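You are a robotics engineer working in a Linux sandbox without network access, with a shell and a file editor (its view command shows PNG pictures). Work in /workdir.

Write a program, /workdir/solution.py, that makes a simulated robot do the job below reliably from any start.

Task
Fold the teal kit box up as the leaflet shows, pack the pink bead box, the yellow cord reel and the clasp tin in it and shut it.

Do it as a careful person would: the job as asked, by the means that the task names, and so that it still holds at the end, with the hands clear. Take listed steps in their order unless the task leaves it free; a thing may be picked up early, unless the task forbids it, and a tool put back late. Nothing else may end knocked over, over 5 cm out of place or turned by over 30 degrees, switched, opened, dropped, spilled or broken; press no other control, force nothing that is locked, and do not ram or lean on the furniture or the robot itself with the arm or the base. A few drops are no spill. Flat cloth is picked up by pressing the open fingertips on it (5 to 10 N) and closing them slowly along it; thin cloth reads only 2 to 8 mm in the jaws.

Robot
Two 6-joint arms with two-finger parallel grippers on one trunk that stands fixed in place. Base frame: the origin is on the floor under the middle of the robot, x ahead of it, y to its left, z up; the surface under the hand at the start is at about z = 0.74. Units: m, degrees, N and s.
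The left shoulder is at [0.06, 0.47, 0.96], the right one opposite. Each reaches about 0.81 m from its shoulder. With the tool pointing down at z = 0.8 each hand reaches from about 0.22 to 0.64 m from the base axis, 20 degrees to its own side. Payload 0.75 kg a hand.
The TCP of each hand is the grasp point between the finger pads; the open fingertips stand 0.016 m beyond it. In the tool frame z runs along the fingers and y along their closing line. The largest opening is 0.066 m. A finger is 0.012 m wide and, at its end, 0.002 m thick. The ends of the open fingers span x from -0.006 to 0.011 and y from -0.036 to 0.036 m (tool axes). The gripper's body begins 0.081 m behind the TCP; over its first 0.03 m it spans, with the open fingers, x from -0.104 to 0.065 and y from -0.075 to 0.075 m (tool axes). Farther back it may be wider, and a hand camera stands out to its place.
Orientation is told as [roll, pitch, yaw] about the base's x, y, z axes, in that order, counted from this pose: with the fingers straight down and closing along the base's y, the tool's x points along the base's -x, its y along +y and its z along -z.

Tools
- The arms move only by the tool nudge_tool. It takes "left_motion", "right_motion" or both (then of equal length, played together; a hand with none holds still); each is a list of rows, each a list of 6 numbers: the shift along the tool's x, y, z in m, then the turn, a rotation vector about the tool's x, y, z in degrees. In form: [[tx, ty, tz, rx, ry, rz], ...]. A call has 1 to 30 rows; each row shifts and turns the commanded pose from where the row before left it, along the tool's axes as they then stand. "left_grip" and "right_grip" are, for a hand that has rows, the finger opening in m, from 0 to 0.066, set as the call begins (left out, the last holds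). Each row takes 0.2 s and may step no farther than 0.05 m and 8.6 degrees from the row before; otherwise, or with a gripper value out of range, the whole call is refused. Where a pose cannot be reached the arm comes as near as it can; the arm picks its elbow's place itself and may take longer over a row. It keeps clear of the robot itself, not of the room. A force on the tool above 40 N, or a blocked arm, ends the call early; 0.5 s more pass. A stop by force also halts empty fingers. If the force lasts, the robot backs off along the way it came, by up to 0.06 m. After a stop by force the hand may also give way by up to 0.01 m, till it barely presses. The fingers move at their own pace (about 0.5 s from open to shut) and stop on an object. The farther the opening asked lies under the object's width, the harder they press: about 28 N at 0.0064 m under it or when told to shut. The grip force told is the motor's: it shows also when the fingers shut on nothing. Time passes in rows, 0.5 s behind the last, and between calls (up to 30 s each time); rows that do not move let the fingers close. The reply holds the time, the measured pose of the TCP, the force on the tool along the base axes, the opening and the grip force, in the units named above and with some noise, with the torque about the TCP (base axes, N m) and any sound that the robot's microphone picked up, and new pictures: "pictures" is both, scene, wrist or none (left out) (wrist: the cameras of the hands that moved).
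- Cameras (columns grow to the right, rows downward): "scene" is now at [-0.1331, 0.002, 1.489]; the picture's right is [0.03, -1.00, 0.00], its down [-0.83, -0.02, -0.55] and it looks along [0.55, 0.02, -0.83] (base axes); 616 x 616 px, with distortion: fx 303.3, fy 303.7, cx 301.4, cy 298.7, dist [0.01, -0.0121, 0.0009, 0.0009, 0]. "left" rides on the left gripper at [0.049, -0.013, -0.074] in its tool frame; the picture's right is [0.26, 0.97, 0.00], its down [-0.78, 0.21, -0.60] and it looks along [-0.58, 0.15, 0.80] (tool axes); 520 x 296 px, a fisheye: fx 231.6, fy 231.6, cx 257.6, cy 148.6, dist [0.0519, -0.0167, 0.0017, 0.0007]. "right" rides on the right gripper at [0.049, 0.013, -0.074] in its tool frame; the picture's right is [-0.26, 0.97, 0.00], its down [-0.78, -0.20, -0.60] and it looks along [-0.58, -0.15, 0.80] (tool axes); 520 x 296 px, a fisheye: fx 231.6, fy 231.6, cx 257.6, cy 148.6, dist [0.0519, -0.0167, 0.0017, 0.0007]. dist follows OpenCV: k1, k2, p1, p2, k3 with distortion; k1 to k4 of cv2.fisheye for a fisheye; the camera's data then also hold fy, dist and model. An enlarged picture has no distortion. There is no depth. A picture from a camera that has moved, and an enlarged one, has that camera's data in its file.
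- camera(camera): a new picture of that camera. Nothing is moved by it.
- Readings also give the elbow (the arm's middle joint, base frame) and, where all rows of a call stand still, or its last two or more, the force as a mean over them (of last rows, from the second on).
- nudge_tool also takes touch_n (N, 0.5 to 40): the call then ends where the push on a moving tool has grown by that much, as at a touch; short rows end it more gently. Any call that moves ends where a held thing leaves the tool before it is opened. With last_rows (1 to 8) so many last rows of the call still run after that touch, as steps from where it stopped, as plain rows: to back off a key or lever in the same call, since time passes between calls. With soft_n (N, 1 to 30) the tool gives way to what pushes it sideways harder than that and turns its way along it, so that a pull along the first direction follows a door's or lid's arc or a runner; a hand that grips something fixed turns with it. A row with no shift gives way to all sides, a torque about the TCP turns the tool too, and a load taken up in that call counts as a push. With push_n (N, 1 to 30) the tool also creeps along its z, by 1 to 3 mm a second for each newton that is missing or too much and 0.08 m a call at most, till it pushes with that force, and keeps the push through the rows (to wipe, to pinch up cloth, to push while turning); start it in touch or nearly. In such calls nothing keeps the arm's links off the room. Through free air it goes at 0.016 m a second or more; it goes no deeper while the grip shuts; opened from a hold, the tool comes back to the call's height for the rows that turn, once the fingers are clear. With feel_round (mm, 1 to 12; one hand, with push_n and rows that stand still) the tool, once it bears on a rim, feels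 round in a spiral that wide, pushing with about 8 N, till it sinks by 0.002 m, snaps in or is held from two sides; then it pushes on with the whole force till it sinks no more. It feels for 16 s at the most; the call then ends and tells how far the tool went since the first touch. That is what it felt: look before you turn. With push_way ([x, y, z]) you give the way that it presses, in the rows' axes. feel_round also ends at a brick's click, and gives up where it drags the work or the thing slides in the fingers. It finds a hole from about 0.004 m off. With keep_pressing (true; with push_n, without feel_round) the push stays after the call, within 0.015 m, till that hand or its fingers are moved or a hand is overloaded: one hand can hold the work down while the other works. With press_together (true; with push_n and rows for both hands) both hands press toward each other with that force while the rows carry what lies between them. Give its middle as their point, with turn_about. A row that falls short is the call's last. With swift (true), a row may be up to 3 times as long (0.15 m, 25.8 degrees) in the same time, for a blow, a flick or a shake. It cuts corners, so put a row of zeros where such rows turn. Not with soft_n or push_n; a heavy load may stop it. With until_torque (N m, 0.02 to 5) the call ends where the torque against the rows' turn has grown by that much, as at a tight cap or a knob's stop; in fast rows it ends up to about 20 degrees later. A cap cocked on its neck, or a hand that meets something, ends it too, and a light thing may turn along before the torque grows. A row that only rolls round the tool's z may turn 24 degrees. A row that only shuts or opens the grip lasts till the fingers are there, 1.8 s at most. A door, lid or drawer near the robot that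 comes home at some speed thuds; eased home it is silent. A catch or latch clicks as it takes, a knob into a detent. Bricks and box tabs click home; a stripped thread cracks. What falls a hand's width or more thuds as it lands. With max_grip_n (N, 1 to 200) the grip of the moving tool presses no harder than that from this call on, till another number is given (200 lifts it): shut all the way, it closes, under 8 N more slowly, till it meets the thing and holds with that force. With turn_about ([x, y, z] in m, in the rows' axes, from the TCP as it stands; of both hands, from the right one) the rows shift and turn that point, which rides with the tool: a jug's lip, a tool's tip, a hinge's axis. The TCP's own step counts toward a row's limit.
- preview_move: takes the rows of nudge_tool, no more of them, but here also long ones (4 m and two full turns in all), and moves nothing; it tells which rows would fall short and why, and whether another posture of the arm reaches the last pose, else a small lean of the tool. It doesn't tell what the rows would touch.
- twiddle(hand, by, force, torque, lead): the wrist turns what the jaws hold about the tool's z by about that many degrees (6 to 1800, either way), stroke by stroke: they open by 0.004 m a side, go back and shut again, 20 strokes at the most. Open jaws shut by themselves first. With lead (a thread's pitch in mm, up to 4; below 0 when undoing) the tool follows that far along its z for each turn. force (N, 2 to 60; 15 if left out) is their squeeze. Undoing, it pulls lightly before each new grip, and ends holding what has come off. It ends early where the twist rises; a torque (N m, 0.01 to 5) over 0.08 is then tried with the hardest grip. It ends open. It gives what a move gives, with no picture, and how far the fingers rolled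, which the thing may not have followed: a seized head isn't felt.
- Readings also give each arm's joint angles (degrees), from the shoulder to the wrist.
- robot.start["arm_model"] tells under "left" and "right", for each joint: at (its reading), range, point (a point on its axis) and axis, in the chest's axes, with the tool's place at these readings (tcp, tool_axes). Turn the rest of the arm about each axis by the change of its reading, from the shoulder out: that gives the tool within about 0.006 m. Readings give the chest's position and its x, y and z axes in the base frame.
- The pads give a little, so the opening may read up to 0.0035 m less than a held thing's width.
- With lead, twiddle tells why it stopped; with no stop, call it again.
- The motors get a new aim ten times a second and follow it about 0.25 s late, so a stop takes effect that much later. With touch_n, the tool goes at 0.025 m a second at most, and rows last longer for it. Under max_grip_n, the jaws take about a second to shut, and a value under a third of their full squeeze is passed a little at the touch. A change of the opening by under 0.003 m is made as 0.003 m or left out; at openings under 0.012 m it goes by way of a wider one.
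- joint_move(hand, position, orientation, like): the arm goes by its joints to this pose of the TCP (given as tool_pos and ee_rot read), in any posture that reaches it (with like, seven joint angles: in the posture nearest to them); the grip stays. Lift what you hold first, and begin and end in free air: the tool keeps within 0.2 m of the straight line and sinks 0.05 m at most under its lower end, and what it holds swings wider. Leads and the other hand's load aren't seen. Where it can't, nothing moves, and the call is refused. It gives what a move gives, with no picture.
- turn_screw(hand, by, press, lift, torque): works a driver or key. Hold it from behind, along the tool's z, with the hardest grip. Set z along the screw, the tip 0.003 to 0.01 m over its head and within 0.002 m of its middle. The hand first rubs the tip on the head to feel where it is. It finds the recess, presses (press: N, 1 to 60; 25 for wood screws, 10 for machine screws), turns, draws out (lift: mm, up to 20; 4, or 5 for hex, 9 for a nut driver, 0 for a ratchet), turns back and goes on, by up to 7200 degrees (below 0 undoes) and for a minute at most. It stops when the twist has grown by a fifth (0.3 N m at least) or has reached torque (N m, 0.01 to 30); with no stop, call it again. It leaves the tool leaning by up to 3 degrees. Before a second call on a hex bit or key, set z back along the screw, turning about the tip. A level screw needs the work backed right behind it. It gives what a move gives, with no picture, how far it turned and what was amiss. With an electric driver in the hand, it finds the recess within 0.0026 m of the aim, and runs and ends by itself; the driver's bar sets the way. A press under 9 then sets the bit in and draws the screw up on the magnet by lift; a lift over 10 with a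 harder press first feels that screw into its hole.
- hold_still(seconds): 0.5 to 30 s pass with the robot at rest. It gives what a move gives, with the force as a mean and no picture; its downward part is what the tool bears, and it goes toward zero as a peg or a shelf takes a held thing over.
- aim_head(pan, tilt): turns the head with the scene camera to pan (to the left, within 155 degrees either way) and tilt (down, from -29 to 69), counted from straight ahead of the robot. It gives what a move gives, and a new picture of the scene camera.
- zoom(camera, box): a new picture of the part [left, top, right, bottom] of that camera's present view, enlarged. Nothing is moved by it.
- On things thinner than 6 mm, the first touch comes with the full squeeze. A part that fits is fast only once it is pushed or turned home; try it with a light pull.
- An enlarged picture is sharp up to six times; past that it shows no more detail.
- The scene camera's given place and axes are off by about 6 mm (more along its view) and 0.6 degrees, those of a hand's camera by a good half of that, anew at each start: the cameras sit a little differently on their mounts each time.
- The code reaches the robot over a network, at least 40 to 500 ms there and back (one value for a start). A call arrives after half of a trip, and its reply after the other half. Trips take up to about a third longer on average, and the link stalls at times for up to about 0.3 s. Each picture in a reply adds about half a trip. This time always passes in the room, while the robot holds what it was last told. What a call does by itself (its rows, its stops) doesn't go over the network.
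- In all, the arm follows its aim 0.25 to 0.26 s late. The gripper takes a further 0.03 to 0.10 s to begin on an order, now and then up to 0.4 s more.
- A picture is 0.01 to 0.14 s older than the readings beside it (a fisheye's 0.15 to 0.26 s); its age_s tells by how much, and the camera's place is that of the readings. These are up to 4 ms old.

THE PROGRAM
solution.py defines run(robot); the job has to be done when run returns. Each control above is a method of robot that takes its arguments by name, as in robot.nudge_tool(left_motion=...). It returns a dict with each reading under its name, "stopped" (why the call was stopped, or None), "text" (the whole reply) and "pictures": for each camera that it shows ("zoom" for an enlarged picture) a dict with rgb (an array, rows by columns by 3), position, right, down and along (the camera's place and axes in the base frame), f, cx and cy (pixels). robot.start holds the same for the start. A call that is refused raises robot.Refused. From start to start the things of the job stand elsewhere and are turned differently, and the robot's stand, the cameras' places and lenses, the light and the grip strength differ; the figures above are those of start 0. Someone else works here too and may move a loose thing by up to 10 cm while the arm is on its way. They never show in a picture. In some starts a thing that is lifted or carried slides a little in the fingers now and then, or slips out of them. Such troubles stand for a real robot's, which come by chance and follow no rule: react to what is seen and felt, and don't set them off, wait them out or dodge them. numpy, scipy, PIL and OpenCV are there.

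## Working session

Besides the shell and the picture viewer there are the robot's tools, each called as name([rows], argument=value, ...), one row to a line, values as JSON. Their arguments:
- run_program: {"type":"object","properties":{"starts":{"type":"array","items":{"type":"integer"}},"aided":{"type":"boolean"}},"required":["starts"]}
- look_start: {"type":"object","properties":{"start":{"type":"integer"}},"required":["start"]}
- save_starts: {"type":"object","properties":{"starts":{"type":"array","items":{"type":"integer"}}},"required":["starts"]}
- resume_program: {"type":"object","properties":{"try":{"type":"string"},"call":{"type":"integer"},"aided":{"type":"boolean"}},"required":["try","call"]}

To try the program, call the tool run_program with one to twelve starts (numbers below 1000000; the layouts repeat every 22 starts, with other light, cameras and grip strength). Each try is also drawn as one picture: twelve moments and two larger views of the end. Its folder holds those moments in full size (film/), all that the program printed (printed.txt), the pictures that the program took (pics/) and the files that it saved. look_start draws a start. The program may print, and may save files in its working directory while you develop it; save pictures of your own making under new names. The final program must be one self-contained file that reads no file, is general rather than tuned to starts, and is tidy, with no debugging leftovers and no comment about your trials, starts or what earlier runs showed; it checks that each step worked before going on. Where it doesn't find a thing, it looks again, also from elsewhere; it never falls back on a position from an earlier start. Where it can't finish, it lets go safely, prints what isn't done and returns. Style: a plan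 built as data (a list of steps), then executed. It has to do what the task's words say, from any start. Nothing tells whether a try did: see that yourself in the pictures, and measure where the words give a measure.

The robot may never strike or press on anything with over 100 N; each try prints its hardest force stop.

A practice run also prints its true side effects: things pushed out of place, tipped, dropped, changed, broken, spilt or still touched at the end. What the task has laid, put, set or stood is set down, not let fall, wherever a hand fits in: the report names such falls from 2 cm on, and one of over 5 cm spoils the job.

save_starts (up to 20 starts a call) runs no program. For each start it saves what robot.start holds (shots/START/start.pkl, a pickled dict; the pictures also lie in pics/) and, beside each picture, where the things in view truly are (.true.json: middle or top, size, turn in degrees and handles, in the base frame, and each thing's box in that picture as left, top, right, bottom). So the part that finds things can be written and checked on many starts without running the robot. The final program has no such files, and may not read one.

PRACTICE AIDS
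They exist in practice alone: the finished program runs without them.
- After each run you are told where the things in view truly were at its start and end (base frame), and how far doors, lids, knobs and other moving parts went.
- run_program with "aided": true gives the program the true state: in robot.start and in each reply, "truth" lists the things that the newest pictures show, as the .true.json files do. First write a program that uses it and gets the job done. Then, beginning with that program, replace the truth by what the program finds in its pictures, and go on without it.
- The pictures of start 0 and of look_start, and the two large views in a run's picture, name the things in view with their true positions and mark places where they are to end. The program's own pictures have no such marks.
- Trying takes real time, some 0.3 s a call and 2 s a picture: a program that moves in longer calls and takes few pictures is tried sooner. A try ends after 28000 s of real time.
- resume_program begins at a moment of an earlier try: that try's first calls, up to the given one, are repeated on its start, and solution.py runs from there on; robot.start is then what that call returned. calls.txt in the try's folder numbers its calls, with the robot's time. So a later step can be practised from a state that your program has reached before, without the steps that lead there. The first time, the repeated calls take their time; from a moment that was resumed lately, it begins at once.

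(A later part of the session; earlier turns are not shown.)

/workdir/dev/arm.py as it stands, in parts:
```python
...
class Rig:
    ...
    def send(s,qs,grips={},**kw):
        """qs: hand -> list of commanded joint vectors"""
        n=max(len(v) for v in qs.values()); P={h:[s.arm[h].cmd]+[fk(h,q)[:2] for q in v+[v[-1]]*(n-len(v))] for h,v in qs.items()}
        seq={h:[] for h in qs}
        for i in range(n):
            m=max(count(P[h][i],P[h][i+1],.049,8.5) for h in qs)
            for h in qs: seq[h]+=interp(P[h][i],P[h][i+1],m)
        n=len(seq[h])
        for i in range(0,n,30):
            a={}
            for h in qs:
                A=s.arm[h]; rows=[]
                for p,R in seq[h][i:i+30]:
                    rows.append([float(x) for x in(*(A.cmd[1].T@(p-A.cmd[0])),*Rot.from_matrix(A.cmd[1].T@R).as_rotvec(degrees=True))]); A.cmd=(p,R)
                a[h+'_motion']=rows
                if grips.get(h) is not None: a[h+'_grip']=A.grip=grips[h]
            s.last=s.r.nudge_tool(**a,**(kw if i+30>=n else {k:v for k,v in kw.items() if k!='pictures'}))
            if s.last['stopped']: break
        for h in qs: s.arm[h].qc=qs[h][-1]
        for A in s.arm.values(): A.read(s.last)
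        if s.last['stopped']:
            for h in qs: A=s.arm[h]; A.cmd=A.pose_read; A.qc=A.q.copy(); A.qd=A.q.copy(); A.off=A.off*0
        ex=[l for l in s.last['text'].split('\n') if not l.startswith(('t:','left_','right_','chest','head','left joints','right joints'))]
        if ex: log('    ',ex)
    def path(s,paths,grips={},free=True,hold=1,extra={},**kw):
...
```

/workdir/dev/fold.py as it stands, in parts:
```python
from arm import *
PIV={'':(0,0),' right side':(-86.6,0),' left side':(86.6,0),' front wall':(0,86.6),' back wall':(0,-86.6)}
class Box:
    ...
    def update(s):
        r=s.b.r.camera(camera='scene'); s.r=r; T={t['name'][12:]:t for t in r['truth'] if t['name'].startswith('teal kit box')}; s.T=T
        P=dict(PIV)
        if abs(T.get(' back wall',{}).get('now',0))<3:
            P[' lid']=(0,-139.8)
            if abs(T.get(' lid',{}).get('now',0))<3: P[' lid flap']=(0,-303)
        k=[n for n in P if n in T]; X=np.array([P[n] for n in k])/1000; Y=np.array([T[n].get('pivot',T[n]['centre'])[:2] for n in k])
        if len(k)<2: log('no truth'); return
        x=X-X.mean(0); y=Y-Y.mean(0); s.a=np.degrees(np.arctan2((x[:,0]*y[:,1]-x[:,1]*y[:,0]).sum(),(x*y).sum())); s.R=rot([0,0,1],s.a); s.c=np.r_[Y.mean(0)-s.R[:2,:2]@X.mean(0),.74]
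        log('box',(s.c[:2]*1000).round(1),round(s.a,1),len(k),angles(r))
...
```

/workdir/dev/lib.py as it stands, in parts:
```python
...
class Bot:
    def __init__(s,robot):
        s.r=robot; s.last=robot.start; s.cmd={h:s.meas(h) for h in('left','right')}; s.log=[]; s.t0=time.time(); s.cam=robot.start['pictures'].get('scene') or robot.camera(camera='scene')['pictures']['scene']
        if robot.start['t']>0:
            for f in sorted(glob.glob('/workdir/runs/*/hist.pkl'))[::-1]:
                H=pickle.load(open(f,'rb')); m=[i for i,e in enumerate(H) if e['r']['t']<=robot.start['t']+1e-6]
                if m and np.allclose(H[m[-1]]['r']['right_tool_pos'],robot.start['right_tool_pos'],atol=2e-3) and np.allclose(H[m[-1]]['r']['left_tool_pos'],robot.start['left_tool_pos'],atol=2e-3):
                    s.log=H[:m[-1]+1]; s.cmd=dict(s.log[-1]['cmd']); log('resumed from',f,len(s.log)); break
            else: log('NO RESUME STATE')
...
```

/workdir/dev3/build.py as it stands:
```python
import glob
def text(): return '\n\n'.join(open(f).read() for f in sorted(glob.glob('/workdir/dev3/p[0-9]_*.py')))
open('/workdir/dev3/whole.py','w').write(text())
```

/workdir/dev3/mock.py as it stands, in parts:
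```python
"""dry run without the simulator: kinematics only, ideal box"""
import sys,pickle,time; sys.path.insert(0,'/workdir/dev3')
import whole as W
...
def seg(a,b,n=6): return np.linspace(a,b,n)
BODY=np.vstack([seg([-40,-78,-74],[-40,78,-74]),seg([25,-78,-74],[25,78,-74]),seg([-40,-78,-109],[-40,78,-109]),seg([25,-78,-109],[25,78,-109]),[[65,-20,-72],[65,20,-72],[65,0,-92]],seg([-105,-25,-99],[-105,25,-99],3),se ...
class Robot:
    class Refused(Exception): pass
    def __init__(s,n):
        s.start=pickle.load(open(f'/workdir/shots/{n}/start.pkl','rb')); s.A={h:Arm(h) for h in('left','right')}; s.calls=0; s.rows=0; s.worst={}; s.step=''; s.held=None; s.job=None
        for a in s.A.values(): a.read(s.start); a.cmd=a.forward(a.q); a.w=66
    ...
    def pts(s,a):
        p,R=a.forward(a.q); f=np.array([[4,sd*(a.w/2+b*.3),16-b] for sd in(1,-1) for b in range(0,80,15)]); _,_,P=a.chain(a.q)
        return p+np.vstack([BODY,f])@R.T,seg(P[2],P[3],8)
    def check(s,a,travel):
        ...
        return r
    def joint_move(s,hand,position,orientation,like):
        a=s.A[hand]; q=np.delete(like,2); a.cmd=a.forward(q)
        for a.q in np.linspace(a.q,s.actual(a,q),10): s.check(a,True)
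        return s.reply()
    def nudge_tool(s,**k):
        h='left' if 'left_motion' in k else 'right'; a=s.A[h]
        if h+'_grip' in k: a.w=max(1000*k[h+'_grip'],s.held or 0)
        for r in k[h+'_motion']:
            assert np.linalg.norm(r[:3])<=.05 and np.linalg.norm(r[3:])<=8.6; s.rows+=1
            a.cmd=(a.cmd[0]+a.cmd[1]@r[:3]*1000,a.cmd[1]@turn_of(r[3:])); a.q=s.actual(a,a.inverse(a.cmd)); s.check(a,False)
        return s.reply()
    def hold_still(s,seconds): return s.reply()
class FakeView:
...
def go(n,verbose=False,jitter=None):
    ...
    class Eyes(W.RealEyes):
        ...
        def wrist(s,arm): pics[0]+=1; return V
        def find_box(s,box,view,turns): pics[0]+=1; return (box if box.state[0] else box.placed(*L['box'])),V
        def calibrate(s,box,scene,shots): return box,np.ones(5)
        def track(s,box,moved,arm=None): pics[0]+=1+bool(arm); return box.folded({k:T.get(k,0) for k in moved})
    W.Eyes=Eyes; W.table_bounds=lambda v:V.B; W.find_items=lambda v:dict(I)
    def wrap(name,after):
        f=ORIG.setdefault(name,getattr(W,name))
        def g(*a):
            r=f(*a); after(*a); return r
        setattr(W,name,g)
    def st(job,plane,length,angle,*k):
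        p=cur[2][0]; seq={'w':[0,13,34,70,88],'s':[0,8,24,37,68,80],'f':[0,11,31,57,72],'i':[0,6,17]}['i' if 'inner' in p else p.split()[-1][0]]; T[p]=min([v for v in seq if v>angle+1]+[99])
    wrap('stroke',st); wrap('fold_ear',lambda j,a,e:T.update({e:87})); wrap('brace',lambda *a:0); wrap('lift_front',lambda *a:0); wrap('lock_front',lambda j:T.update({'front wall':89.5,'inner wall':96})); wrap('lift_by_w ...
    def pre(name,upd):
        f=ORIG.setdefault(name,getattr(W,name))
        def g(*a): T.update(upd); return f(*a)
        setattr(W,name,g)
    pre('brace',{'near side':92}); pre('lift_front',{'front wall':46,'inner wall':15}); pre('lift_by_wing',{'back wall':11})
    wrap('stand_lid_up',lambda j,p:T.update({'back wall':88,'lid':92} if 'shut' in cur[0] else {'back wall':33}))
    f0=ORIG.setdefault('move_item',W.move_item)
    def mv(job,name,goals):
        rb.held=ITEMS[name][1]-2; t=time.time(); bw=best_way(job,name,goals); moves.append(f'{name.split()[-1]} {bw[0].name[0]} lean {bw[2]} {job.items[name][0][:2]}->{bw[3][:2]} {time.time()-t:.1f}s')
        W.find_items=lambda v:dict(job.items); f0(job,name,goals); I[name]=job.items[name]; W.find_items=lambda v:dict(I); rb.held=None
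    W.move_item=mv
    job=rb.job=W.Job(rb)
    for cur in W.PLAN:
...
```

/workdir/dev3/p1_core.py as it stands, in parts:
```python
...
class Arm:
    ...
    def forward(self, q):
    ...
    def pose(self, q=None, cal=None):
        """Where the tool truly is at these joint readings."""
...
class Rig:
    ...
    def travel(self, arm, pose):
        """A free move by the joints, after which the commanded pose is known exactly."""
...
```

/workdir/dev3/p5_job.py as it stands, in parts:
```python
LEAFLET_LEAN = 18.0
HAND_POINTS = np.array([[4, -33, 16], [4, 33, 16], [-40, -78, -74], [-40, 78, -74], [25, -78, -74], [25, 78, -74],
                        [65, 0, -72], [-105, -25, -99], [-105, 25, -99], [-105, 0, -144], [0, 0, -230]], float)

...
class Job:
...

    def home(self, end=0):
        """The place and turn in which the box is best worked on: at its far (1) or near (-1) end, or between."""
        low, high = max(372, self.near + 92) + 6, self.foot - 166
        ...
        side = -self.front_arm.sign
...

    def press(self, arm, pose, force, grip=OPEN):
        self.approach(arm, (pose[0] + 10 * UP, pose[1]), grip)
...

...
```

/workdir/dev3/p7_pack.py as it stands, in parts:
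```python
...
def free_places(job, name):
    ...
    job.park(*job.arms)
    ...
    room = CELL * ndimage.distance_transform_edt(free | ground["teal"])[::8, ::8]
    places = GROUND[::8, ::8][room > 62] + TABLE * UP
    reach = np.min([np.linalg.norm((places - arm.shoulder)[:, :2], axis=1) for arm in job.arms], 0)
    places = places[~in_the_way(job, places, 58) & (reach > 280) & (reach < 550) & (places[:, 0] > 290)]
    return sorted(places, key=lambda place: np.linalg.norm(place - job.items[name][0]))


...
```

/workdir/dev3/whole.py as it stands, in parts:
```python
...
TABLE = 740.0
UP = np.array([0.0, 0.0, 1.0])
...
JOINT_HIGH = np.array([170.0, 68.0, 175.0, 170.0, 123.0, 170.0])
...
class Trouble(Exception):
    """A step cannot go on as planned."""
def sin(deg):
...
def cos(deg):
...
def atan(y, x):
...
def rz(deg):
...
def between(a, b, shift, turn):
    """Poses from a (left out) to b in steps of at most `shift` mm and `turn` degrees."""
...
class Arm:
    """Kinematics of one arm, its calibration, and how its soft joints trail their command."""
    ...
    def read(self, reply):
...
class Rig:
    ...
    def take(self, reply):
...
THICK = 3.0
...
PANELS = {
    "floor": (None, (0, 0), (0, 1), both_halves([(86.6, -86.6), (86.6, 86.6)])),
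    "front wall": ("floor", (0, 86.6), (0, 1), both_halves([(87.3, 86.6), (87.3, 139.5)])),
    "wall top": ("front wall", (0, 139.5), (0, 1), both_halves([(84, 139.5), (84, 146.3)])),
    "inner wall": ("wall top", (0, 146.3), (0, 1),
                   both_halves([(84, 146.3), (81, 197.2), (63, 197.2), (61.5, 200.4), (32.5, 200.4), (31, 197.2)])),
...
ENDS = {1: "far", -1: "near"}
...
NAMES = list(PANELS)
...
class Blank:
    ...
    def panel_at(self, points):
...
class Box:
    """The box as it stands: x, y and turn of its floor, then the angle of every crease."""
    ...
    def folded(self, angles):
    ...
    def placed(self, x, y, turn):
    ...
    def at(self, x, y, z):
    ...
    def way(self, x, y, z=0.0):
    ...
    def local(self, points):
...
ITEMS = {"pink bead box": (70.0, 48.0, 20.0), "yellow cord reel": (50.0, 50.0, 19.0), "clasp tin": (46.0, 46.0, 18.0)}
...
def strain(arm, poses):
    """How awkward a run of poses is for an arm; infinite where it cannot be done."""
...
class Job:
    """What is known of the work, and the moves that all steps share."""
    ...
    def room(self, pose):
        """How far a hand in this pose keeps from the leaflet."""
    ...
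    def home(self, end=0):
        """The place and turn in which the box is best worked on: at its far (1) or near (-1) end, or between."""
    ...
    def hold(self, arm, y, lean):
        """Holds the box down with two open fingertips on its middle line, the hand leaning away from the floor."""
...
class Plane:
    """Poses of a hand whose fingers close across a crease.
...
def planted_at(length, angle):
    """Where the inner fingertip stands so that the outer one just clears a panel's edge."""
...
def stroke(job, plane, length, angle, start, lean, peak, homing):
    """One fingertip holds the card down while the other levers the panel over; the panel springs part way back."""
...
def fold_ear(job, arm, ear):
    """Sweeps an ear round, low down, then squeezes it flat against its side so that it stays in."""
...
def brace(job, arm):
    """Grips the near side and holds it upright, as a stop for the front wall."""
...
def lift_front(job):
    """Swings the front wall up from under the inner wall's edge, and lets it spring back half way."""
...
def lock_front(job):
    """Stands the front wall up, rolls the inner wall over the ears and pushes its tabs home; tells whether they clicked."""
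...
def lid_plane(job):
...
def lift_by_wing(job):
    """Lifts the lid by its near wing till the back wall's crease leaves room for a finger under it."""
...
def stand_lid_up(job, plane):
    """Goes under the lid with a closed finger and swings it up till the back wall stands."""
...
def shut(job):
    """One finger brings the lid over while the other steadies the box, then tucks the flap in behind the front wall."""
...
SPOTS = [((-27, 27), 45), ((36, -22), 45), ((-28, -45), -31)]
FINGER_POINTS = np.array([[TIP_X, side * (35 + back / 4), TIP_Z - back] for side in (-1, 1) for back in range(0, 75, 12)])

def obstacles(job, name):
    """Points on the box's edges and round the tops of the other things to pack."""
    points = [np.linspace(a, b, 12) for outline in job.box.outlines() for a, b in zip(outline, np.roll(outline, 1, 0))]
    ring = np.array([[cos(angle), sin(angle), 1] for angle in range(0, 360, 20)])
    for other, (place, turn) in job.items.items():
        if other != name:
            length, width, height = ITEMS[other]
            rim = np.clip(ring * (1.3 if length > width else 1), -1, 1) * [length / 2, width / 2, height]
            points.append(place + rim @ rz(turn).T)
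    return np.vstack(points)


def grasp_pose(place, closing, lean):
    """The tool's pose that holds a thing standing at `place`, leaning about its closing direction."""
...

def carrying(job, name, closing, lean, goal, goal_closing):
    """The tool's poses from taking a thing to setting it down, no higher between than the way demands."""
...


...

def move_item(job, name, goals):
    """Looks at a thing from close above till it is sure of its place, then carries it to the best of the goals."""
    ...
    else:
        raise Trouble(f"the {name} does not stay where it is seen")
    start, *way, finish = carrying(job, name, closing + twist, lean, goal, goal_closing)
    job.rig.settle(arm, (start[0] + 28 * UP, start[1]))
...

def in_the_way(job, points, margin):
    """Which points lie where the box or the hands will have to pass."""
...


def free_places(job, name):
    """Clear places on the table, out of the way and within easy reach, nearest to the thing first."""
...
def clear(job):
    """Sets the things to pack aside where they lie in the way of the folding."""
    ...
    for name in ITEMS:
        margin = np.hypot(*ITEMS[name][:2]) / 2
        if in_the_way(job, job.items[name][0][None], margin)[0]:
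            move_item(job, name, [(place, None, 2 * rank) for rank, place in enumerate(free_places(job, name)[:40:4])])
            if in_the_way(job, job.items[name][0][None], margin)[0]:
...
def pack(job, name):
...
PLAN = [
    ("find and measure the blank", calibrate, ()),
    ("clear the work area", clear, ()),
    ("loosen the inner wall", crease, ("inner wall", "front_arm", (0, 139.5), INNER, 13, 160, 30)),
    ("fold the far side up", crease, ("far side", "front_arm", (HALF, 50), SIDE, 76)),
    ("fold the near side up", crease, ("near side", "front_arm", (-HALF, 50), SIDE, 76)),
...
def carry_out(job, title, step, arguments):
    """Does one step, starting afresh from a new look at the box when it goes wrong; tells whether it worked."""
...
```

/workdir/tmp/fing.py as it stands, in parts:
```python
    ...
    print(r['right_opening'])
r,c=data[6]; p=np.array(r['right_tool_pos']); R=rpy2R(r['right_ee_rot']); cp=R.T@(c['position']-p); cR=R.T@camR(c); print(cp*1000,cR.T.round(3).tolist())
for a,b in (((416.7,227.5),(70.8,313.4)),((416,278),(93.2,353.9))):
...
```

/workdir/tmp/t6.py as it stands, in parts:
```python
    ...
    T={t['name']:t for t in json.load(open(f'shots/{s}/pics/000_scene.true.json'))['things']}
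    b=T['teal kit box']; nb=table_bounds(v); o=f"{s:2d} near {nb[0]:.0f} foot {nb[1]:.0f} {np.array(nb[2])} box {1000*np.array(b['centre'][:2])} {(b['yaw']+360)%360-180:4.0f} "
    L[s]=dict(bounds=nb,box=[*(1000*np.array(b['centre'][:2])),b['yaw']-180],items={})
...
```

```bash
cd /workdir; python3 - <<'E'
p='/workdir/dev3/p7_pack.py'; s=open(p).read()
a=s.index("def carrying"); b=s.index("def move_item")
s=s[:a]+'''def carrying(job, name, points, closing, lean, goal, goal_closing):
    """The tool's poses from taking a thing to setting it down, no higher between than these points demand."""
    place = job.items[name][0]
    passed = np.linalg.norm((points[:, None] - np.linspace(place, goal, 15))[..., :2], axis=2).min(1, initial=99) < 65
    height = points[passed, 2].max(initial=TABLE + THICK) + 20
    start, finish = grasp_pose(place, closing, lean), grasp_pose(goal, goal_closing, lean)
    return [start, (start[0] + (height - place[2]) * UP, start[1]), (finish[0] + (height - goal[2]) * UP, finish[1]), finish]


def best_way(job, name, goals):
    """The arm, closing direction, lean and goal that suit best. A goal is (place, closing directions or None, cost)."""
    (place, turn), points = job.items[name], obstacles(job, name)
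    closings = np.arange(0, 360, 20) if ITEMS[name][0] == ITEMS[name][1] else turn + np.array([90, 270])
    grasps, best = [], (np.inf, None)
    for arm, closing, lean in itertools.product(job.arms, closings, (0, 10, -10, 20, -20, 28, -28, 36, -36)):
        start = grasp_pose(place, closing, lean)
        effort = strain(arm, [start, (start[0] + 70 * UP, start[1])])
        if effort < np.inf and job.room(start) > 12:
            gap = np.linalg.norm(points[:, None] - start[0] - FINGER_POINTS @ start[1].T, axis=2).min(initial=99)
            grasps.append((effort + 6 * abs(lean) + 40 * max(0, 14 - gap), arm, closing, lean))
    for effort, arm, closing, lean in sorted(grasps, key=lambda grasp: grasp[0]):
        for goal, goal_closings, cost in goals:
            for goal_closing in goal_closings or closing + np.array([0, 40, -40]):
                if effort + cost >= best[0]:
                    break
                start, up, over, finish = carrying(job, name, points, closing, lean, goal, goal_closing)
                poses = [start, up, *between(up, over, 60, 30), finish]
                total = effort + cost + max(0, strain(arm, poses) - 100)
                if total < best[0] and min(job.room(pose) for pose in poses) > 12:
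                    best = total, (arm, closing, lean, goal, goal_closing)
    if not best[1]:
        raise Trouble(f"no arm can take the {name} where it has to go")
    return best[1]


'''+s[b:]
s=s.replace("carrying(job, name, closing + twist,","carrying(job, name, obstacles(job, name), closing + twist,")
s=s.replace('''    """Points on the box's edges and round the tops of the other things to pack."""''','''    """Points on the box's raised edges and round the tops of the other things to pack."""''')
s=s.replace('''    ring = np.array([[cos(angle), sin(angle), 1] for angle in range(0, 360, 20)])
''','')
s=s.replace('''np.clip(ring * (1.3 if length > width else 1), -1, 1) * [length / 2, width / 2, height]
            points.append(place + rim @ rz(turn).T)
    return np.vstack(points)''','''np.clip(RING * (1.3 if length > width else 1), -1, 1) * [length / 2, width / 2, 0]
            points.append(place + height * UP + rim @ rz(turn).T)
    points = np.vstack(points)
    return points[points[:, 2] > TABLE + 6]''')
s=s.replace('''FINGER_POINTS =''','''RING = np.array([[cos(angle), sin(angle), 0] for angle in range(0, 360, 20)])
FINGER_POINTS =''')
a=s.index("def in_the_way"); b=s.index("def free_places")
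s=s[:a]+'''def in_the_way(job, places, radius):
    """At which places a thing of this radius would meet the blank on its way home, or the hands at work there."""
    homes = [job.box.placed(*job.home(end)) for end in ENDS]
    if job.front_arm.sign > 0:
        homes.append(homes[0].placed(homes[0].middle[0], 0, homes[0].turn))
    rims = (places[:, None] + radius * RING).reshape(-1, 3)
    met = np.zeros(len(rims), bool)
    for place in np.linspace(job.box.state[:3], homes[0].state[:3], 6)[1:]:
        met |= Box.blank.panel_at(job.box.placed(*place).local(rims)) >= 0
    for box, (half, back, front) in itertools.product(homes, ((160, -370, 220), (55, -465, 345))):
        x, y, _ = box.local(rims).T
        met |= (abs(x) < half) & (y > back) & (y < front)
    return met.reshape(len(places), -1).any(1)


'''+s[b:]
s=s.replace("margin = np.hypot(*ITEMS[name][:2]) / 2","radius = 0.6 * ITEMS[name][0]").replace("[None], margin)","[None], radius)")
s=s.replace("2 * rank","5 * rank")
open(p,'w').write(s)
p='/workdir/dev3/mock.py'; s=open(p).read()
s=s.replace("return p+np.vstack([BODY,f])@R.T,seg(P[2],P[3],8)","h=p+np.vstack([BODY,f])@R.T; up=UP*max(0,TABLE+2-h[len(BODY):,2].min()); return h+up,seg(P[2],P[3],8)+up")
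open(p,'w').write(s)
E
python3 dev3/build.py
cat > dev3/dbg.py <<'E'
"""dev wrapper: logs truth against estimates, saves the job's state before every step so that a resumed try goes on from there"""
import sys,pickle,glob,time,io,traceback,importlib; sys.path.insert(0,'/workdir/dev3')
import whole as W
from whole import *
np.set_printoptions(precision=1,suppress=True,linewidth=200)
def log(*a):
    with open('log.txt','a') as f: print(*a,file=f)
W.print=lambda *a:log('##',*a)
SKIP=('t:','left_','right_','chest','head','left joints','right joints','stops so far','hardest')
S={'truth':None,'job':None}
PIV={'':(0,0),' right side':(-86.6,0),' left side':(86.6,0),' front wall':(0,86.6),' back wall':(0,-86.6)}
def short(n): return ''.join(w[0] for w in n.split()) if ' ' in n else n
def truth_box(T):
    T={t['name'][12:]:t for t in T if t['name'].startswith('teal kit box')}; k=[n for n in PIV if n in T]
    if len(k)<2: return None,{}
    X=np.array([PIV[n] for n in k]); Y=np.array([T[n].get('pivot',T[n]['centre'])[:2] for n in k])*1000
    x=X-X.mean(0); y=Y-Y.mean(0); yaw=atan((x[:,0]*y[:,1]-x[:,1]*y[:,0]).sum(),(x*y).sum()); c=Y.mean(0)-rz(yaw)[:2,:2]@X.mean(0)
    far,near=('left','right') if cos(yaw)>0 else ('right','left')
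    return np.r_[c,yaw],{n.strip().replace(far,'far').replace(near,'near').replace('lid wing','wing').replace('lid flap','flap'):t['now'] for n,t in T.items() if 'now' in t}
class Spy:
    def __init__(s,robot): s.r=robot; s.start=robot.start; s.Refused=robot.Refused; s.t=robot.start['t']; s.last=robot.start
    def __getattr__(s,name):
        f=getattr(s.r,name)
        def g(**k):
            r=f(**k)
            if 't' in r: s.t=r['t']; s.last=r
            if r.get('truth'):
                if name=='zoom' or not S['truth']: S['truth']=r['truth']
                else: S['truth']=list({t['name']:t for t in S['truth']+r['truth']}.values())
            if name in('nudge_tool','joint_move'):
                for l in r['text'].split('\n'):
                    if l.strip() not in('','taken') and not l.startswith(SKIP) and 'so far' not in l and not l.startswith('picture'): log('    > #%d'%s.r._n,l[:130])
            return r
        return g
def report(tag,box,moved=()):
    rb=S['robot']; o=f"{tag} #{rb.r._n} {box.state[:3]}"; place,A=truth_box(S['truth'] or [])
    if place is not None: d=box.state[:3]-place; d[2]=(d[2]+180)%360-180; o+=f" err {d}"
    for n in NAMES[1:]:
        if n in moved or abs(box[n]-A.get(n,box[n]))>4: o+=f" {short(n)}={box[n]:.0f}"+(f"({A[n]:.0f})" if n in A else '')
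    log(o)
def hook(owner,name,after):
    f=getattr(owner,name)
    def g(*a,**k):
        r=f(*a,**k); after(r,*a,**k); return r
    setattr(owner,name,g)
_align=W.align
def align2(*a,**k):
    r=_align(*a,**k); S['fits']=r[2]; return r
W.align=align2
_track=W.Eyes.track
def track(e,box,moved,arm=None):
    S['views']=[]; t=time.time()
    try: r=_track(e,box,moved,arm)
    except Trouble: log('   track failed',S['fits']); raise
    finally:
        if S.get('keep'): pickle.dump((box.state,moved,[(np.uint8(v.raw),v.pose,v.focal,v.centre,v.fisheye) for v in S['views']],truth_box(S['truth'] or [])),open('tr_%04d.pkl'%S['robot'].r._n,'wb'))
    report('   look '+'/'.join('%.0f'%(100*f) for f in S['fits']),r,moved); return r
W.Eyes.track=track
hook(W.View,'__init__',lambda r,v,p:(setattr(v,'raw',p['rgb']),S.setdefault('views',[]).append(v)))
hook(W.Eyes,'find_box',lambda r,*a:report('   find',r[0]))
hook(W.Eyes,'calibrate',lambda r,*a:(report('   cal',r[0]),log('   fits',np.sort(r[1])[[0,7,14,-1]]*100,'bounds',S['job'].near,S['job'].foot,S['job'].ends)))
def items(r,job,view,*names):
    T={t['name']:t for t in S['truth'] or []}
    log('   items #%d'%S['robot'].r._n,*[f"{n.split()[-1]} "+('?' if n in r else f"{job.items[n][0][:2]}")+(f" err {job.items[n][0][:2]-1000*np.array(T[n]['centre'][:2])} z{1000*T[n]['centre'][2]-740:.0f}"+(f" {(job.items[n][1]-T[n]['yaw']+90)%180-90:.0f}deg" if 'bead' in n else '') if n in T and n in job.items else '') for n in names])
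hook(W.Job,'notice',items)
hook(W,'best_way',lambda r,*a:log('   way',r[0].name,np.r_[r[1:3]],r[3][:2],round(r[4])))
class P(pickle.Pickler):
    def persistent_id(s,o): return 'robot' if isinstance(o,Spy) else None
class U(pickle.Unpickler):
    def persistent_load(s,k): return S['robot']
def save(job,index):
    b=io.BytesIO(); reply=job.rig.reply; job.rig.reply=None; P(b).dump(job); job.rig.reply=reply; rb=S['robot']
    pickle.dump((rb.t,rb.last['left_tool_pos']+rb.last['right_tool_pos'],index,b.getvalue()),open('job_%04d.pkl'%rb.r._n,'wb'))
def restore(robot):
    p=robot.start['left_tool_pos']+robot.start['right_tool_pos']; best=None
    for f in sorted(glob.glob('/workdir/runs/*/job_*.pkl'))[::-1][:600]:
        t,q,i,b=pickle.load(open(f,'rb'))
        if abs(t-robot.start['t'])<.02 and np.allclose(p,q,atol=5e-4): log('resumed',f); job=U(io.BytesIO(b)).load(); job.rig.take(robot.start); return job,i
    raise SystemExit('no state')
def main(robot,until=99,keep=True,first=None,before=None):
    rb=S['robot']=Spy(robot); S['keep']=keep; t0=time.time()
    try:
        job,i0=restore(robot) if robot.start['t']>0 else (W.Job(rb),0); S['job']=job
        if before: before(job)
        for i,step in list(enumerate(W.PLAN))[i0 if first is None else first:until]:
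            job.rig.take(rb.hold_still(seconds=.5)); save(job,i); log(f'=== {i} {step[0]} #{robot._n} t={rb.t:.0f} real={time.time()-t0:.0f}')
            if not W.carry_out(job,*step): log('GAVE UP'); break
        else: job.rig.take(rb.hold_still(seconds=.5)); save(job,i+1); log(f'=== end #{robot._n} t={rb.t:.0f} real={time.time()-t0:.0f}')
    except Exception as e: log('CRASH',[(f.name,f.lineno) for f in traceback.extract_tb(e.__traceback__)][1:],repr(e)[:200])
E
cat > solution.py <<'E'
import sys; sys.path.insert(0,'/workdir/dev3')
import dbg
def run(robot): dbg.main(robot)
E
(python3 dev3/mock.py 0 2 3 4 5 6 7 8 9 10 > tmp/m1.txt 2>&1 &  python3 dev3/mock.py 11 12 13 14 15 16 17 18 20 21 > tmp/m2.txt 2>&1; wait); grep -hv "^    " tmp/m1.txt tmp/m2.txt | sed 's/calls.*pics [0-9]*//' | cut -c1-260; grep -h "^    " tmp/m1.txt tmp/m2.txt | grep -o "lean -\?[0-9]*\|[0-9.]*s" | sort | uniq -c | sort -k2 | tr '\n' ' '
```

```text
0  body z=16(e back wall up) boxT=17(he far side up) hands=19(shut the lid) leaflet=58(he far side up) leafletT=69(the inner wall) platform=192(e near side up) zT=45(e near wing up)
2  body z=16(e back wall up) boxT=17(he far side up) hands=19(shut the lid) leaflet=12(he far side up) leafletT=23(llow cord reel) platform=192(e near side up) zT=45(e near wing up)
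3  body z=16(e back wall up) boxT=17(he far side up) hands=19(shut the lid) leaflet=70(he far side up) leafletT=100(he far side up) platform=192(e near side up) zT=45(e near wing up)
4 TROUBLE clear the work area no arm can take the yellow cord reel where it has to go [('clear', 1365), ('mv', 81), ('best_way', 1292)]
4  body z=90( the work area) boxT=138( the work area) hands=181(sure the blank) leaflet=56( the work area) leafletT=77( the work area) platform=305(sure the blank) zT=52(sure the blank)
5  body z=15(e back wall up) boxT=17(he far side up) hands=19(shut the lid) leaflet=107(he far side up) leafletT=128(sure the blank) platform=195(e near side up) zT=45(e near wing up)
6  body z=15(e back wall up) boxT=17(he far side up) hands=19(shut the lid) leaflet=30(llow cord reel) leafletT=63(llow cord reel) platform=202(e near side up) zT=45(e near wing up)
7  body z=16(e back wall up) boxT=17(he far side up) hands=19(shut the lid) leaflet=10(llow cord reel) leafletT=36(llow cord reel) platform=192(e near side up) zT=45(e near wing up)
8  body z=15(e back wall up) boxT=17(he far side up) hands=19(shut the lid) leaflet=11(llow cord reel) leafletT=59(llow cord reel) platform=195(e near side up) zT=45(e near wing up)
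9  body z=16(e back wall up) boxT=17(he far side up) hands=19(shut the lid) leaflet=13(llow cord reel) leafletT=34(llow cord reel) platform=192(e near side up) zT=45(e near wing up)
10  body z=16(e back wall up) boxT=17(he far side up) hands=19(shut the lid) leaflet=52(he far side up) leafletT=63( the work area) platform=192(e near side up) zT=45(e near wing up)
11  body z=16(e back wall up) boxT=17(he far side up) hands=19(shut the lid) leaflet=61( the work area) leafletT=45(the inner wall) platform=192(e near side up) zT=45(e near wing up)
12  body z=16(e back wall up) boxT=17(he far side up) hands=19(shut the lid) leaflet=9(he far wing up) leafletT=40(he far wing up) platform=192(e near side up) zT=45(e near wing up)
13  body z=16(e back wall up) boxT=17(he far side up) hands=19(shut the lid) leaflet=10(llow cord reel) leafletT=26(llow cord reel) platform=192(e near side up) zT=45(e near wing up)
14  body z=15(e back wall up) boxT=17(he far side up) hands=19(shut the lid) leaflet=102(he far side up) leafletT=88(the inner wall) platform=203(e near side up) zT=45(e near wing up)
15  body z=16(e back wall up) boxT=17(he far side up) hands=19(shut the lid) leaflet=26(he far side up) leafletT=56(he far side up) platform=192(e near side up) zT=45(e near wing up)
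16  body z=15(e back wall up) boxT=17(he far side up) hands=19(shut the lid) leaflet=27(llow cord reel) leafletT=74(llow cord reel) platform=193(e near side up) zT=45(e near wing up)
17  body z=16(e back wall up) boxT=17(he far side up) hands=19(shut the lid) leaflet=35( the work area) leafletT=73( the work area) platform=192(e near side up) zT=45(e near wing up)
18  body z=16(e back wall up) boxT=17(he far side up) hands=19(shut the lid) leaflet=14( the work area) leafletT=24( the work area) platform=192(e near side up) zT=45(e near wing up)
20  body z=16(e back wall up) boxT=17(he far side up) hands=19(shut the lid) leaflet=58(he far side up) leafletT=88(he far side up) platform=192(e near side up) zT=45(e near wing up)
21  body z=15(e back wall up) boxT=17(he far side up) hands=19(shut the lid) leaflet=79(llow cord reel) leafletT=83(the inner wall) platform=199(e near side up) zT=45(e near wing up)
     54 0.0s      22 0.1s      13 0.2s      20 lean -10       4 lean -20       1 lean -28      64 lean 0 
```

```bash
cd /workdir; python3 - <<'E'
p='/workdir/dev3/p7_pack.py'; s=open(p).read()
s=s.replace("grasps.append((effort + 6 * abs(lean) + 40 * max(0, 14 - gap), arm, closing, lean))","effort += 6 * abs(lean) + 40 * max(0, 14 - gap) + 4 * max(0, 45 - job.room(start))\n            grasps.append((effort, arm, closing, lean))")
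s=s.replace("room > 62","room > 54").replace("in_the_way(job, places, 58) & (reach > 280) & (reach < 550)","in_the_way(job, places, 0.6 * ITEMS[name][0] + 14) & (reach > 280) & (reach < 570)")
open(p,'w').write(s)
E
python3 dev3/build.py; python3 dev3/mock.py 4 | cut -c1-400
```

```text
4 calls 675 rows 2145 pics 150 body z=16(e back wall up) boxT=17(he far side up) hands=19(shut the lid) leaflet=53(llow cord reel) leafletT=77( the work area) platform=192(e near side up) zT=45(e near wing up)
    box l lean 0 [539. 351.]->[532. 440.] 0.0s; reel l lean 0 [405. 453.]->[596. 504.] 0.0s; tin r lean 0 [ 463. -356.]->[ 548. -328.] 0.0s; box l lean 0 [532. 440.]->[368. 115.] 0.0s; reel l lean 0 [596. 504.]->[431.  66.] 0.1s; tin r lean -10 [ 548. -328.]->[367.  43.] 0.1s
```

run_program(starts=[8], aided=true)

```text
start 8: the program ran to its end; ended at 706 s after 417 calls; force stops 0; side effects: none; picture: runs/061_start8/film.png
truly, at the start (base frame, m): teal kit box middle [0.446, 0.062, 0.741], turned 180.0 degrees; pink bead box middle [0.488, 0.357, 0.75], turned -105.0 degrees; teal kit box inside top [0.446, 0.06, 0.743], turned 180.0 degrees; yellow cord reel middle [0.666, 0.228, 0.75], turned 134.0 degrees; clasp tin middle [0.611, -0.292, 0.749], turned 34.0 degrees; teal kit box right lid wing middle [0.344, -0.163, 0.741], turned to 0.0 degrees (shut 90.0, open 0.0); teal kit box right back ear middle [0.333, -0.051, 0.741], turned to 0.0 degrees (shut 90.0, open 0.0); teal kit box lid middle [0.446, -0.16, 0.741], turned to 0.0 degrees (shut 90.0, open 0.0); teal kit box back wall middle [0.446, -0.052, 0.741], turned to -0.0 degrees (shut 90.0, open 0.0); teal kit box right front ear middle [0.333, 0.174, 0.741], turned to -0.0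 degrees (shut 90.0, open 0.0); teal kit box wall top middle [0.446, 0.205, 0.741], turned to -0.0 degrees (shut 90.0, open 0.0); teal kit box inner wall middle [0.446, 0.234, 0.741], turned to -0.0 degrees (shut 90.0, open 0.0); teal kit box front wall middle [0.446, 0.175, 0.741], turned to -0.0 degrees (shut 90.0, open 0.0); teal kit box lid flap middle [0.446, -0.263, 0.741], turned to 0.0 degrees (shut 90.0, open 0.0); teal kit box right side middle [0.333, 0.062, 0.741], turned to -0.0 degrees (shut 90.0, open 0.0); teal kit box left lid wing middle [0.549, -0.163, 0.741], turned to 0.0 degrees (shut 90.0, open 0.0)
truly, at the end (base frame, m): teal kit box middle [0.413, 0.103, 0.742], turned -176.0 degrees; pink bead box middle [0.532, 0.456, 0.75], turned -64.0 degrees; teal kit box inside top [0.413, 0.102, 0.743], turned -176.0 degrees; yellow cord reel middle [0.666, 0.228, 0.75], turned 134.0 degrees; clasp tin middle [0.611, -0.292, 0.749], turned 34.0 degrees; teal kit box inner wall middle [0.401, 0.274, 0.749], turned to 15.3 degrees (shut 90.0, open 0.0); teal kit box wall top middle [0.403, 0.246, 0.742], turned to 1.0 degrees (shut 90.0, open 0.0); teal kit box right front ear middle [0.346, 0.184, 0.772], turned to 86.6 degrees (shut 90.0, open 0.0); teal kit box front wall middle [0.405, 0.216, 0.742], turned to -0.0 degrees (shut 90.0, open 0.0); teal kit box lid flap middle [0.437, -0.22, 0.741], turned to 0.0 degrees (shut 90.0, open 0.0); teal kit box left front ear middle [0.477, 0.193, 0.777], turned to 87.1 degrees (shut 90.0, open 0.0); resin bangle middle [0.58, -0.78, 0.889], turned 0.0 degrees; teal kit box right lid wing middle [0.327, -0.128, 0.742], turned to 0.1 degrees (shut 90.0, open 0.0); teal kit box right side middle [0.323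, 0.097, 0.768], turned to 81.9 degrees (shut 90.0, open 0.0); teal kit box lid middle [0.429, -0.117, 0.741], turned to 0.0 degrees (shut 90.0, open 0.0)
truly, parts that move: teal kit box right lid wing turns from 90 (shut) to 0 (open) degrees: 0 at the start, 0 to 0.1 on the way, 0.1 at the end; teal kit box right back ear turns from 90 (shut) to 0 (open) degrees: 0 at the start, -19 to 0.3 on the way, -5.7 at the end; teal kit box lid turns from 90 (shut) to 0 (open) degrees: 0 at the start, -0.2 to 0.1 on the way, 0 at the end; teal kit box back wall turns from 90 (shut) to 0 (open) degrees: -0 at the start, -1.2 to 0.3 on the way, -0 at the end; teal kit box right front ear turns from 90 (shut) to 0 (open) degrees: -0 at the start, -18.8 to 166.1 on the way, 86.6 at the end; teal kit box wall top turns from 90 (shut) to 0 (open) degrees: -0 at the start, -0 to 14.6 on the way, 1 at the end; teal kit box inner wall turns from 90 (shut) to 0 (open) degrees: -0 at the start, -0 to 40 on the way, 15.3 at the end; teal kit box front wall turns from 90 (shut) to 0 (open) degrees: -0 at the start, -0.2 to 0.8 on the way, -0 at the end
```

```bash
cd /workdir; dev/l | cut -c1-190
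```

```text
=== 0 find and measure the blank #3 t=3 real=1
   find #8 [442.3  58.2   0.4] err [-3.7 -3.5  0.4]
   find #70 [442.3  58.2   0.4] err [-3.7 -3.5  0.4]
   cal #70 [446.5  62.3  -0. ] err [ 0.5  0.6 -0. ]
   fits [37.9 62.3 71.4 85.1] bounds 300.0 670.0 [-274.  160.]
## done: find and measure the blank
=== 1 clear the work area #72 t=108 real=55
   items #73 box [491.8 360.4] err [3.8 3.4] z10 1deg reel [671.3 230.7] err [5.3 2.7] z10 tin [ 620.7 -291.3] err [9.7 0.7] z9
   way left [346.   0.] [532. 456.] 386
   items #78 box [489.2 356.8] err [ 1.2 -0.2] z10 -0deg
   items #87 box [535.9 457.1] err [3.9 1.1] z10 1deg
## done: clear the work area
=== 2 loosen the inner wall #88 t=137 real=66
   look 84 #89 [446.4  62.3  -0. ] err [ 0.2  0.5 -0.2] iw=1(-0)
   look 84 #100 [401.7  93.8   1.7] err [0.7 0.6 0.4]
   look 84/55 #104 [401.4  93.8   1.7] err [-0.   0.4  0.1] iw=2(-0)
   look 83/52 #114 [402.9  90.5   1.6] err [0.3 0.5 0.1] iw=6(3)
   look 83/55 #124 [403.3  90.7   1.6] err [-0.1  0.3 -0. ] iw=18(15)
## done: loosen the inner wall
=== 3 fold the far side up #125 t=201 real=97
   look 84 #126 [403.3  90.7   1.7] err [-0.1  0.3  0. ] fs=0(0)
   look 83/82 #131 [403.3  90.7   1.6] err [-0.1  0.3 -0. ] fs=-0(0)
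   look 84/80 #141 [400.7  91.    2.2] err [ 0.3  0.4 -0.1] fs=7(8)
   look 86/79 #151 [398.4  91.9   3.2] err [0.2 0.5 0.1] fs=26(25)
   look 83/75 #162 [396.3  92.7   4. ] err [0.1 0.5 0. ] fs=40(39)
   look 91/73 #183 [397.2  92.2   4.1] err [0.4 0.4 0.1] fs=70(69)
   look 91/74 #202 [389.   90.5   5.6] err [0.4 0.5 0.1] fs=81(80)
## done: fold the far side up
=== 4 fold the near side up #203 t=338 real=170
   look 90 #204 [389.   90.4   5.7] err [0.4 0.4 0.2] ns=1(0)
   look 92 #214 [400.5  91.4   3. ] err [0.5 0.2 0.4]
   look 75/82 #218 [400.2  91.5   3. ] err [0.2 0.3 0.3] ns=1(0)
   look 72/81 #228 [399.5  92.1   2.9] err [ 0.1  0.5 -0.1] ns=10(9)
   look 77/78 #238 [401.   91.3   2.9] err [0.4 0.5 0.1] ns=26(26)
   look 79/78 #250 [401.4  91.3   2.9] err [0.4 0.5 0.3] ns=39(38)
   look 77/78 #270 [406.4  89.4   2.8] err [0.6 0.6 0.2] ns=70(70)
   look 72/77 #290 [411.   88.8   2.4] err [0.4 0.4 0.1] ns=82(82) nfe=-0(-6) nbe=-1(-6)
## done: fold the near side up
=== 5 fold the front ears in #291 t=489 real=247
   look 73 #292 [411.   88.7   2.5] err [0.4 0.3 0.1] ffe=0(-1) nfe=-0(-6) nbe=-1(-6)
   look 79 #293 [411.3  88.8   2.4] err [0.7 0.4 0.1] nfe=-5(-6) nbe=-1(-6)
   look 86 #300 [412.5  91.4   2.4] err [ 0.5  0.8 -0.1]
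   look 85/72 #316 [412.3  91.1   2.6] err [0.5 0.5 0.1] fs=81(80) ffe=87(87)
   look 75/70 #331 [411.9  91.    2.6] err [0.1 0.4 0.1] ns=83(82) nfe=86(87)
## done: fold the front ears in
=== 6 fold the back ears in #336 t=567 real=294
   look 97 #337 [410.4  89.1   2.7] err [0.4 0.3 0. ] fbe=-2
   look 98 #338 [410.6  89.1   2.7] err [0.6 0.4 0. ] nbe=-5
   look 88 #345 [410.8  89.    2.7] err [0.6 0.8 0. ]
## trouble (fold the back ears in): a pose lies beyond the right arm's joint limits [ 44.  70.  29.  23.  64. -59.]
   find #360 [412.4 103.2   3.7] err [ 0.6  0.4 -0.1]
   look 98 #361 [412.6 103.2   3.7] err [ 0.9  0.4 -0.1] fbe=68
   look 98 #362 [412.6 103.2   3.7] err [ 0.8  0.4 -0.1] nbe=-5
   look 88 #369 [412.5 103.2   3.7] err [0.9 0.6 0.1]
## trouble (fold the back ears in): a pose lies beyond the right arm's joint limits [ 42.  69.  30.  24.  64. -61.]
   find #382 [411.9 104.    3.8] err [0.8 0.5 0. ]
   look 97 #383 [412.3 104.    3.8] err [ 1.3  0.5 -0. ] fbe=68
   look 97 #384 [412.5 104.    3.8] err [ 1.5  0.5 -0. ] nbe=-6
   look 88 #389 [412.9 103.6   3.7] err [ 1.3  0.4 -0.1]
## trouble (fold the back ears in): a pose lies beyond the right arm's joint limits [ 42.  69.  34.  28.  69. -79.]
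   find #400 [413.7 103.9   4.2] err [ 1.1  0.5 -0.1]
   look 97 #401 [413.9 103.9   4.2] err [ 1.3  0.5 -0.1] fbe=68
   look 97 #402 [413.9 103.9   4.2] err [ 1.3  0.5 -0.1] nbe=-6
   look 87 #408 [414.7 103.1   4.1] err [ 1.3  0.5 -0.2] fs=72(67)
## trouble (fold the back ears in): a pose lies beyond the right arm's joint limits [ 42.  69.  36.  28.  69. -83.]
GAVE UP
```

```bash
cd /workdir; python3 -c "
import pickle; st=pickle.load(open('shots/8/start.pkl','rb')); print([j['range'] for j in st['arm_model']['right']['joints']] if 'joints' in st['arm_model']['right'] else st['arm_model']['right'])" | cut -c1-400
cat > tmp/feas.py <<'E'
import sys; sys.path.insert(0,'/workdir/dev3')
from mock import *
import mock
W.JOINT_HIGH[1]=100
Q=[]
Robot.check=lambda s,a,t:Q.append(a.q)
class E(W.RealEyes):
    def __init__(s,rig): pass
    def track(s,box,moved,arm=None): return box
W.Eyes=E; W.Job.lay=lambda *a:False; W.Job.home=lambda s,e=0:s.box.state[:3]; W.Job.park=lambda *a:0
S={'far side':81,'near side':81}; EA={**S,**{f'{e} {k} ear':87 for e in('far','near') for k in('front','back')}}; FR={**EA,'front wall':90,'wall top':83,'inner wall':96}; WI={**FR,'far wing':88,'near wing':88,'flap':72}
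def strokes(panel):
    _,_,(p,role,place,L,*k)=[s for s in PLAN if s[1] is crease and s[2][0]==panel][0]
    def f(job):
        for th,lean in((0,23),(24,42),(38,42),(69,38)):
            pl=Plane(job,getattr(job,role),job.box.at(*place,0),job.box.way(*PANELS[p][2]),(0,20,45)); job.rig.travel(pl.arm,pl.pose(planted_at(L,th),75,0,66)); stroke(job,pl,L,th,0,lean,160,np.zeros(2))
    return f
def lid(job): lift_by_wing(job); job.box=job.box.folded({'back wall':11}); stand_lid_up(job,lid_plane(job))
def sh(job):
    W.is_shut=lambda j,c=iter([0,1]):next(c); shut(job)
T={'far side':({},strokes('far side')),'near side':({},strokes('near side')),
 'front ears':(S,lambda j:(j.hold(j.back_arm,-110,25),[fold_ear(j,j.front_arm,e+' front ear') for e in('far','near')])),
 'back ears':(S,lambda j:(j.hold(j.front_arm,120,15),[fold_ear(j,j.back_arm,e+' back ear') for e in('far','near')])),
 'roll':(EA,lambda j:(brace(j,j.back_arm),setattr(j,'box',j.box.folded({'front wall':46})),lift_front(j),lock_front(j))),
 'far wing':(FR,strokes('far wing')),'near wing':(FR,strokes('near wing')),'flap':(FR,strokes('flap')),'lid':(WI,lid),'shut':({**WI,'back wall':33},sh)}
rb=Robot(8)
for name,(ang,f) in T.items():
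    o=f'{name:10s}'
    for y in(30,60,90):
        o+=' |'
        for x in(360,390,420):
            rb.A={h:Arm(h) for h in('left','right')}
            for a in rb.A.values(): a.read(rb.start); a.cmd=a.forward(a.q); a.w=66
            job=W.Job(rb); job.box=job.box.placed(x,y,0).folded(ang); Q.clear()
            try: f(job); q=np.array(Q); o+=f' {q[:,1].max():3.0f}/{q[:,2].min():2.0f}/{q[:,4].min():2.0f}'
            except Trouble as e: o+='  -- '+str(e)[10:15]
    print(o)
E
python3 tmp/feas.py
```

```text
{'at': [51.97, 17.25, 0.0, 76.46, 0.05, 87.12, 51.91], 'range': [[-175.0, 175.0], [-104.0, 70.0], [0.0, 0.0], [2.0, 178.0], [-175.0, 175.0], [-105.0, 126.0], [-175.0, 175.0]], 'point': [[0.06, -0.47, -0.048], [0.06, -0.47, 0.0], [0.06, -0.47, 0.0], [0.1498, -0.3551, 0.2689], [0.2728, -0.1979, 0.2559], [0.3343, -0.1193, 0.2495], [0.3333, -0.1205, 0.1447]], 'axis': [[0.0, 0.0, 1.0], [-0.7876, 0.6161
far side   |  62/48/38  70/32/37  -- out o |  57/59/34  63/47/34  72/27/34 |  53/67/31  58/57/31  65/43/30
near side  |  60/62/45  66/51/47  73/36/49 |  56/70/42  61/61/43  66/50/46 |  53/78/38  57/69/40  62/59/42
front ears |  42/77/11  46/77/13  51/68/16 |  42/77/13  45/77/14  48/74/17 |  45/77/15  48/77/16  52/72/18
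back ears  |  49/73/11  53/64/14  59/53/17 |  53/65/12  58/55/16  64/41/19 |  58/55/15  64/42/18  72/27/21
roll       |  46/77/25  49/71/28  53/63/31 |  42/77/28  45/77/31  49/72/34 |  42/77/31  44/77/34  47/76/37
far wing   |  44/77/24  48/77/24  53/67/24 |  47/77/27  51/70/27  57/60/27 |  50/72/30  55/63/30  61/52/30
near wing  |  48/77/32  51/77/35  55/72/37 |  50/77/35  54/75/37  58/66/40 |  53/77/38  57/69/40  62/58/43
flap       |  48/77/34  51/77/38  55/74/41 |  52/77/36  55/73/40  58/66/43 |  56/71/39  59/64/42  63/55/45
lid        |  32/77/30  34/77/32  37/77/35 |  33/77/32  36/77/34  39/72/37 |  38/73/34  41/68/37  45/61/39
shut       |  41/77/32  44/77/35  -- s bey |  44/77/32  48/75/35  51/67/39 |  48/73/33  52/66/36  56/58/39
```

```bash
cd /workdir; python3 - <<'E'
p='/workdir/dev3/p5_job.py'; s=open(p).read()
a=s.index("    def home(self"); b=s.index("    def press(")
s=s[:a]+'''    def home(self, end=0, aside=None):
        """The place and turn in which the box is best worked on: at its far (1) or near (-1) end, or between."""
        low, high = max(372, self.near + 92) + 6, self.foot - 166
        x = np.clip(390, low, high) if low < high else (high + low - end * (low - high)) / 2
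        aside = aside or ASIDE[int(min(self.box[f"{side} front ear"] for side in ENDS.values()) > 70)]
        side = -self.front_arm.sign
        return np.array([x, aside * side, self.box.turn + (270 - 90 * side - self.box.turn) % 360 - 180])

'''+s[b:]
s=s.replace("LEAFLET_LEAN = 18.0\n","LEAFLET_LEAN = 18.0\nASIDE = 90.0, 52.0  # the floor's distance toward the front wall's arm, before and after the front ears are in\n")
open(p,'w').write(s)
p='/workdir/dev3/p7_pack.py'; s=open(p).read()
a=s.index("    homes = [job.box.placed"); b=s.index("    return met.resh")
s=s[:a]+'''    rims = (places[:, None] + radius * RING).reshape(-1, 3)
    met = np.zeros(len(rims), bool)
    for place in np.linspace(job.box.state[:3], job.home(1), 6)[1:]:
        met |= Box.blank.panel_at(job.box.placed(*place).local(rims)) >= 0
    for end, (aside, half, back, front) in itertools.product(ENDS, WORK_AREAS):
        x, y, _ = job.box.placed(*job.home(end, aside)).local(rims).T
        met |= (abs(x) < half) & (y > back) & (y < front)
'''+s[b:]
s=s.replace("RING = ","# Rectangles about the box at home that the card and the hands sweep: its offset, half width, back and front.\nWORK_AREAS = [(ASIDE[0], 160, -370, 220), (ASIDE[1], 160, -370, 220), (ASIDE[1], 55, -465, 345)]\nRING = ",1)
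open(p,'w').write(s)
E
python3 dev3/build.py; python3 dev3/mock.py 1 19| cut -c1-400; sed -n 333,338p runs/061_start8/calls.txt | cut -c1-100; ls runs/061_start8/job*
```

```text
1 calls 667 rows 2119 pics 148 body z=16(e back wall up) boxT=17(he far side up) hands=27(e back wall up) leaflet=27(llow cord reel) leafletT=42(llow cord reel) platform=187(e near side up) zT=44(e near wing up)
    box l lean 0 [333. 405.]->[372. 488.] 0.0s; tin r lean 0 [ 389. -368.]->[ 404. -456.] 0.0s; box l lean -10 [372. 488.]->[363. -23.] 0.0s; reel l lean -20 [632. 269.]->[426. -72.] 0.1s; tin r lean 0 [ 404. -456.]->[362. -95.] 0.1s
19 calls 744 rows 2363 pics 158 body z=16(e back wall up) boxT=18(he far side up) hands=6(shut the lid) leaflet=-5(he far side up) leafletT=22( the work area) platform=176(e near side up) zT=44(e near wing up)
    box l lean 0 [469. 272.]->[500. 376.] 0.0s; reel l lean 0 [544. 190.]->[596. 280.] 0.0s; tin r lean 0 [ 366. -345.]->[ 372. -456.] 0.0s; box l lean 0 [500. 376.]->[338.  77.] 0.0s; reel l lean -10 [596. 280.]->[401.  28.] 0.1s; tin r lean 0 [ 372. -456.]->[337.   5.] 0.1s
333 563.4 s nudge_tool
334 565.6 s joint_move
335 567.0 s hold_still
336 567.4 s zoom
337 568.2 s zoom
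338 570.5 s joint_move
runs/061_start8/job_0003.pkl
runs/061_start8/job_0072.pkl
runs/061_start8/job_0088.pkl
runs/061_start8/job_0125.pkl
runs/061_start8/job_0203.pkl
runs/061_start8/job_0291.pkl
runs/061_start8/job_0336.pkl
```

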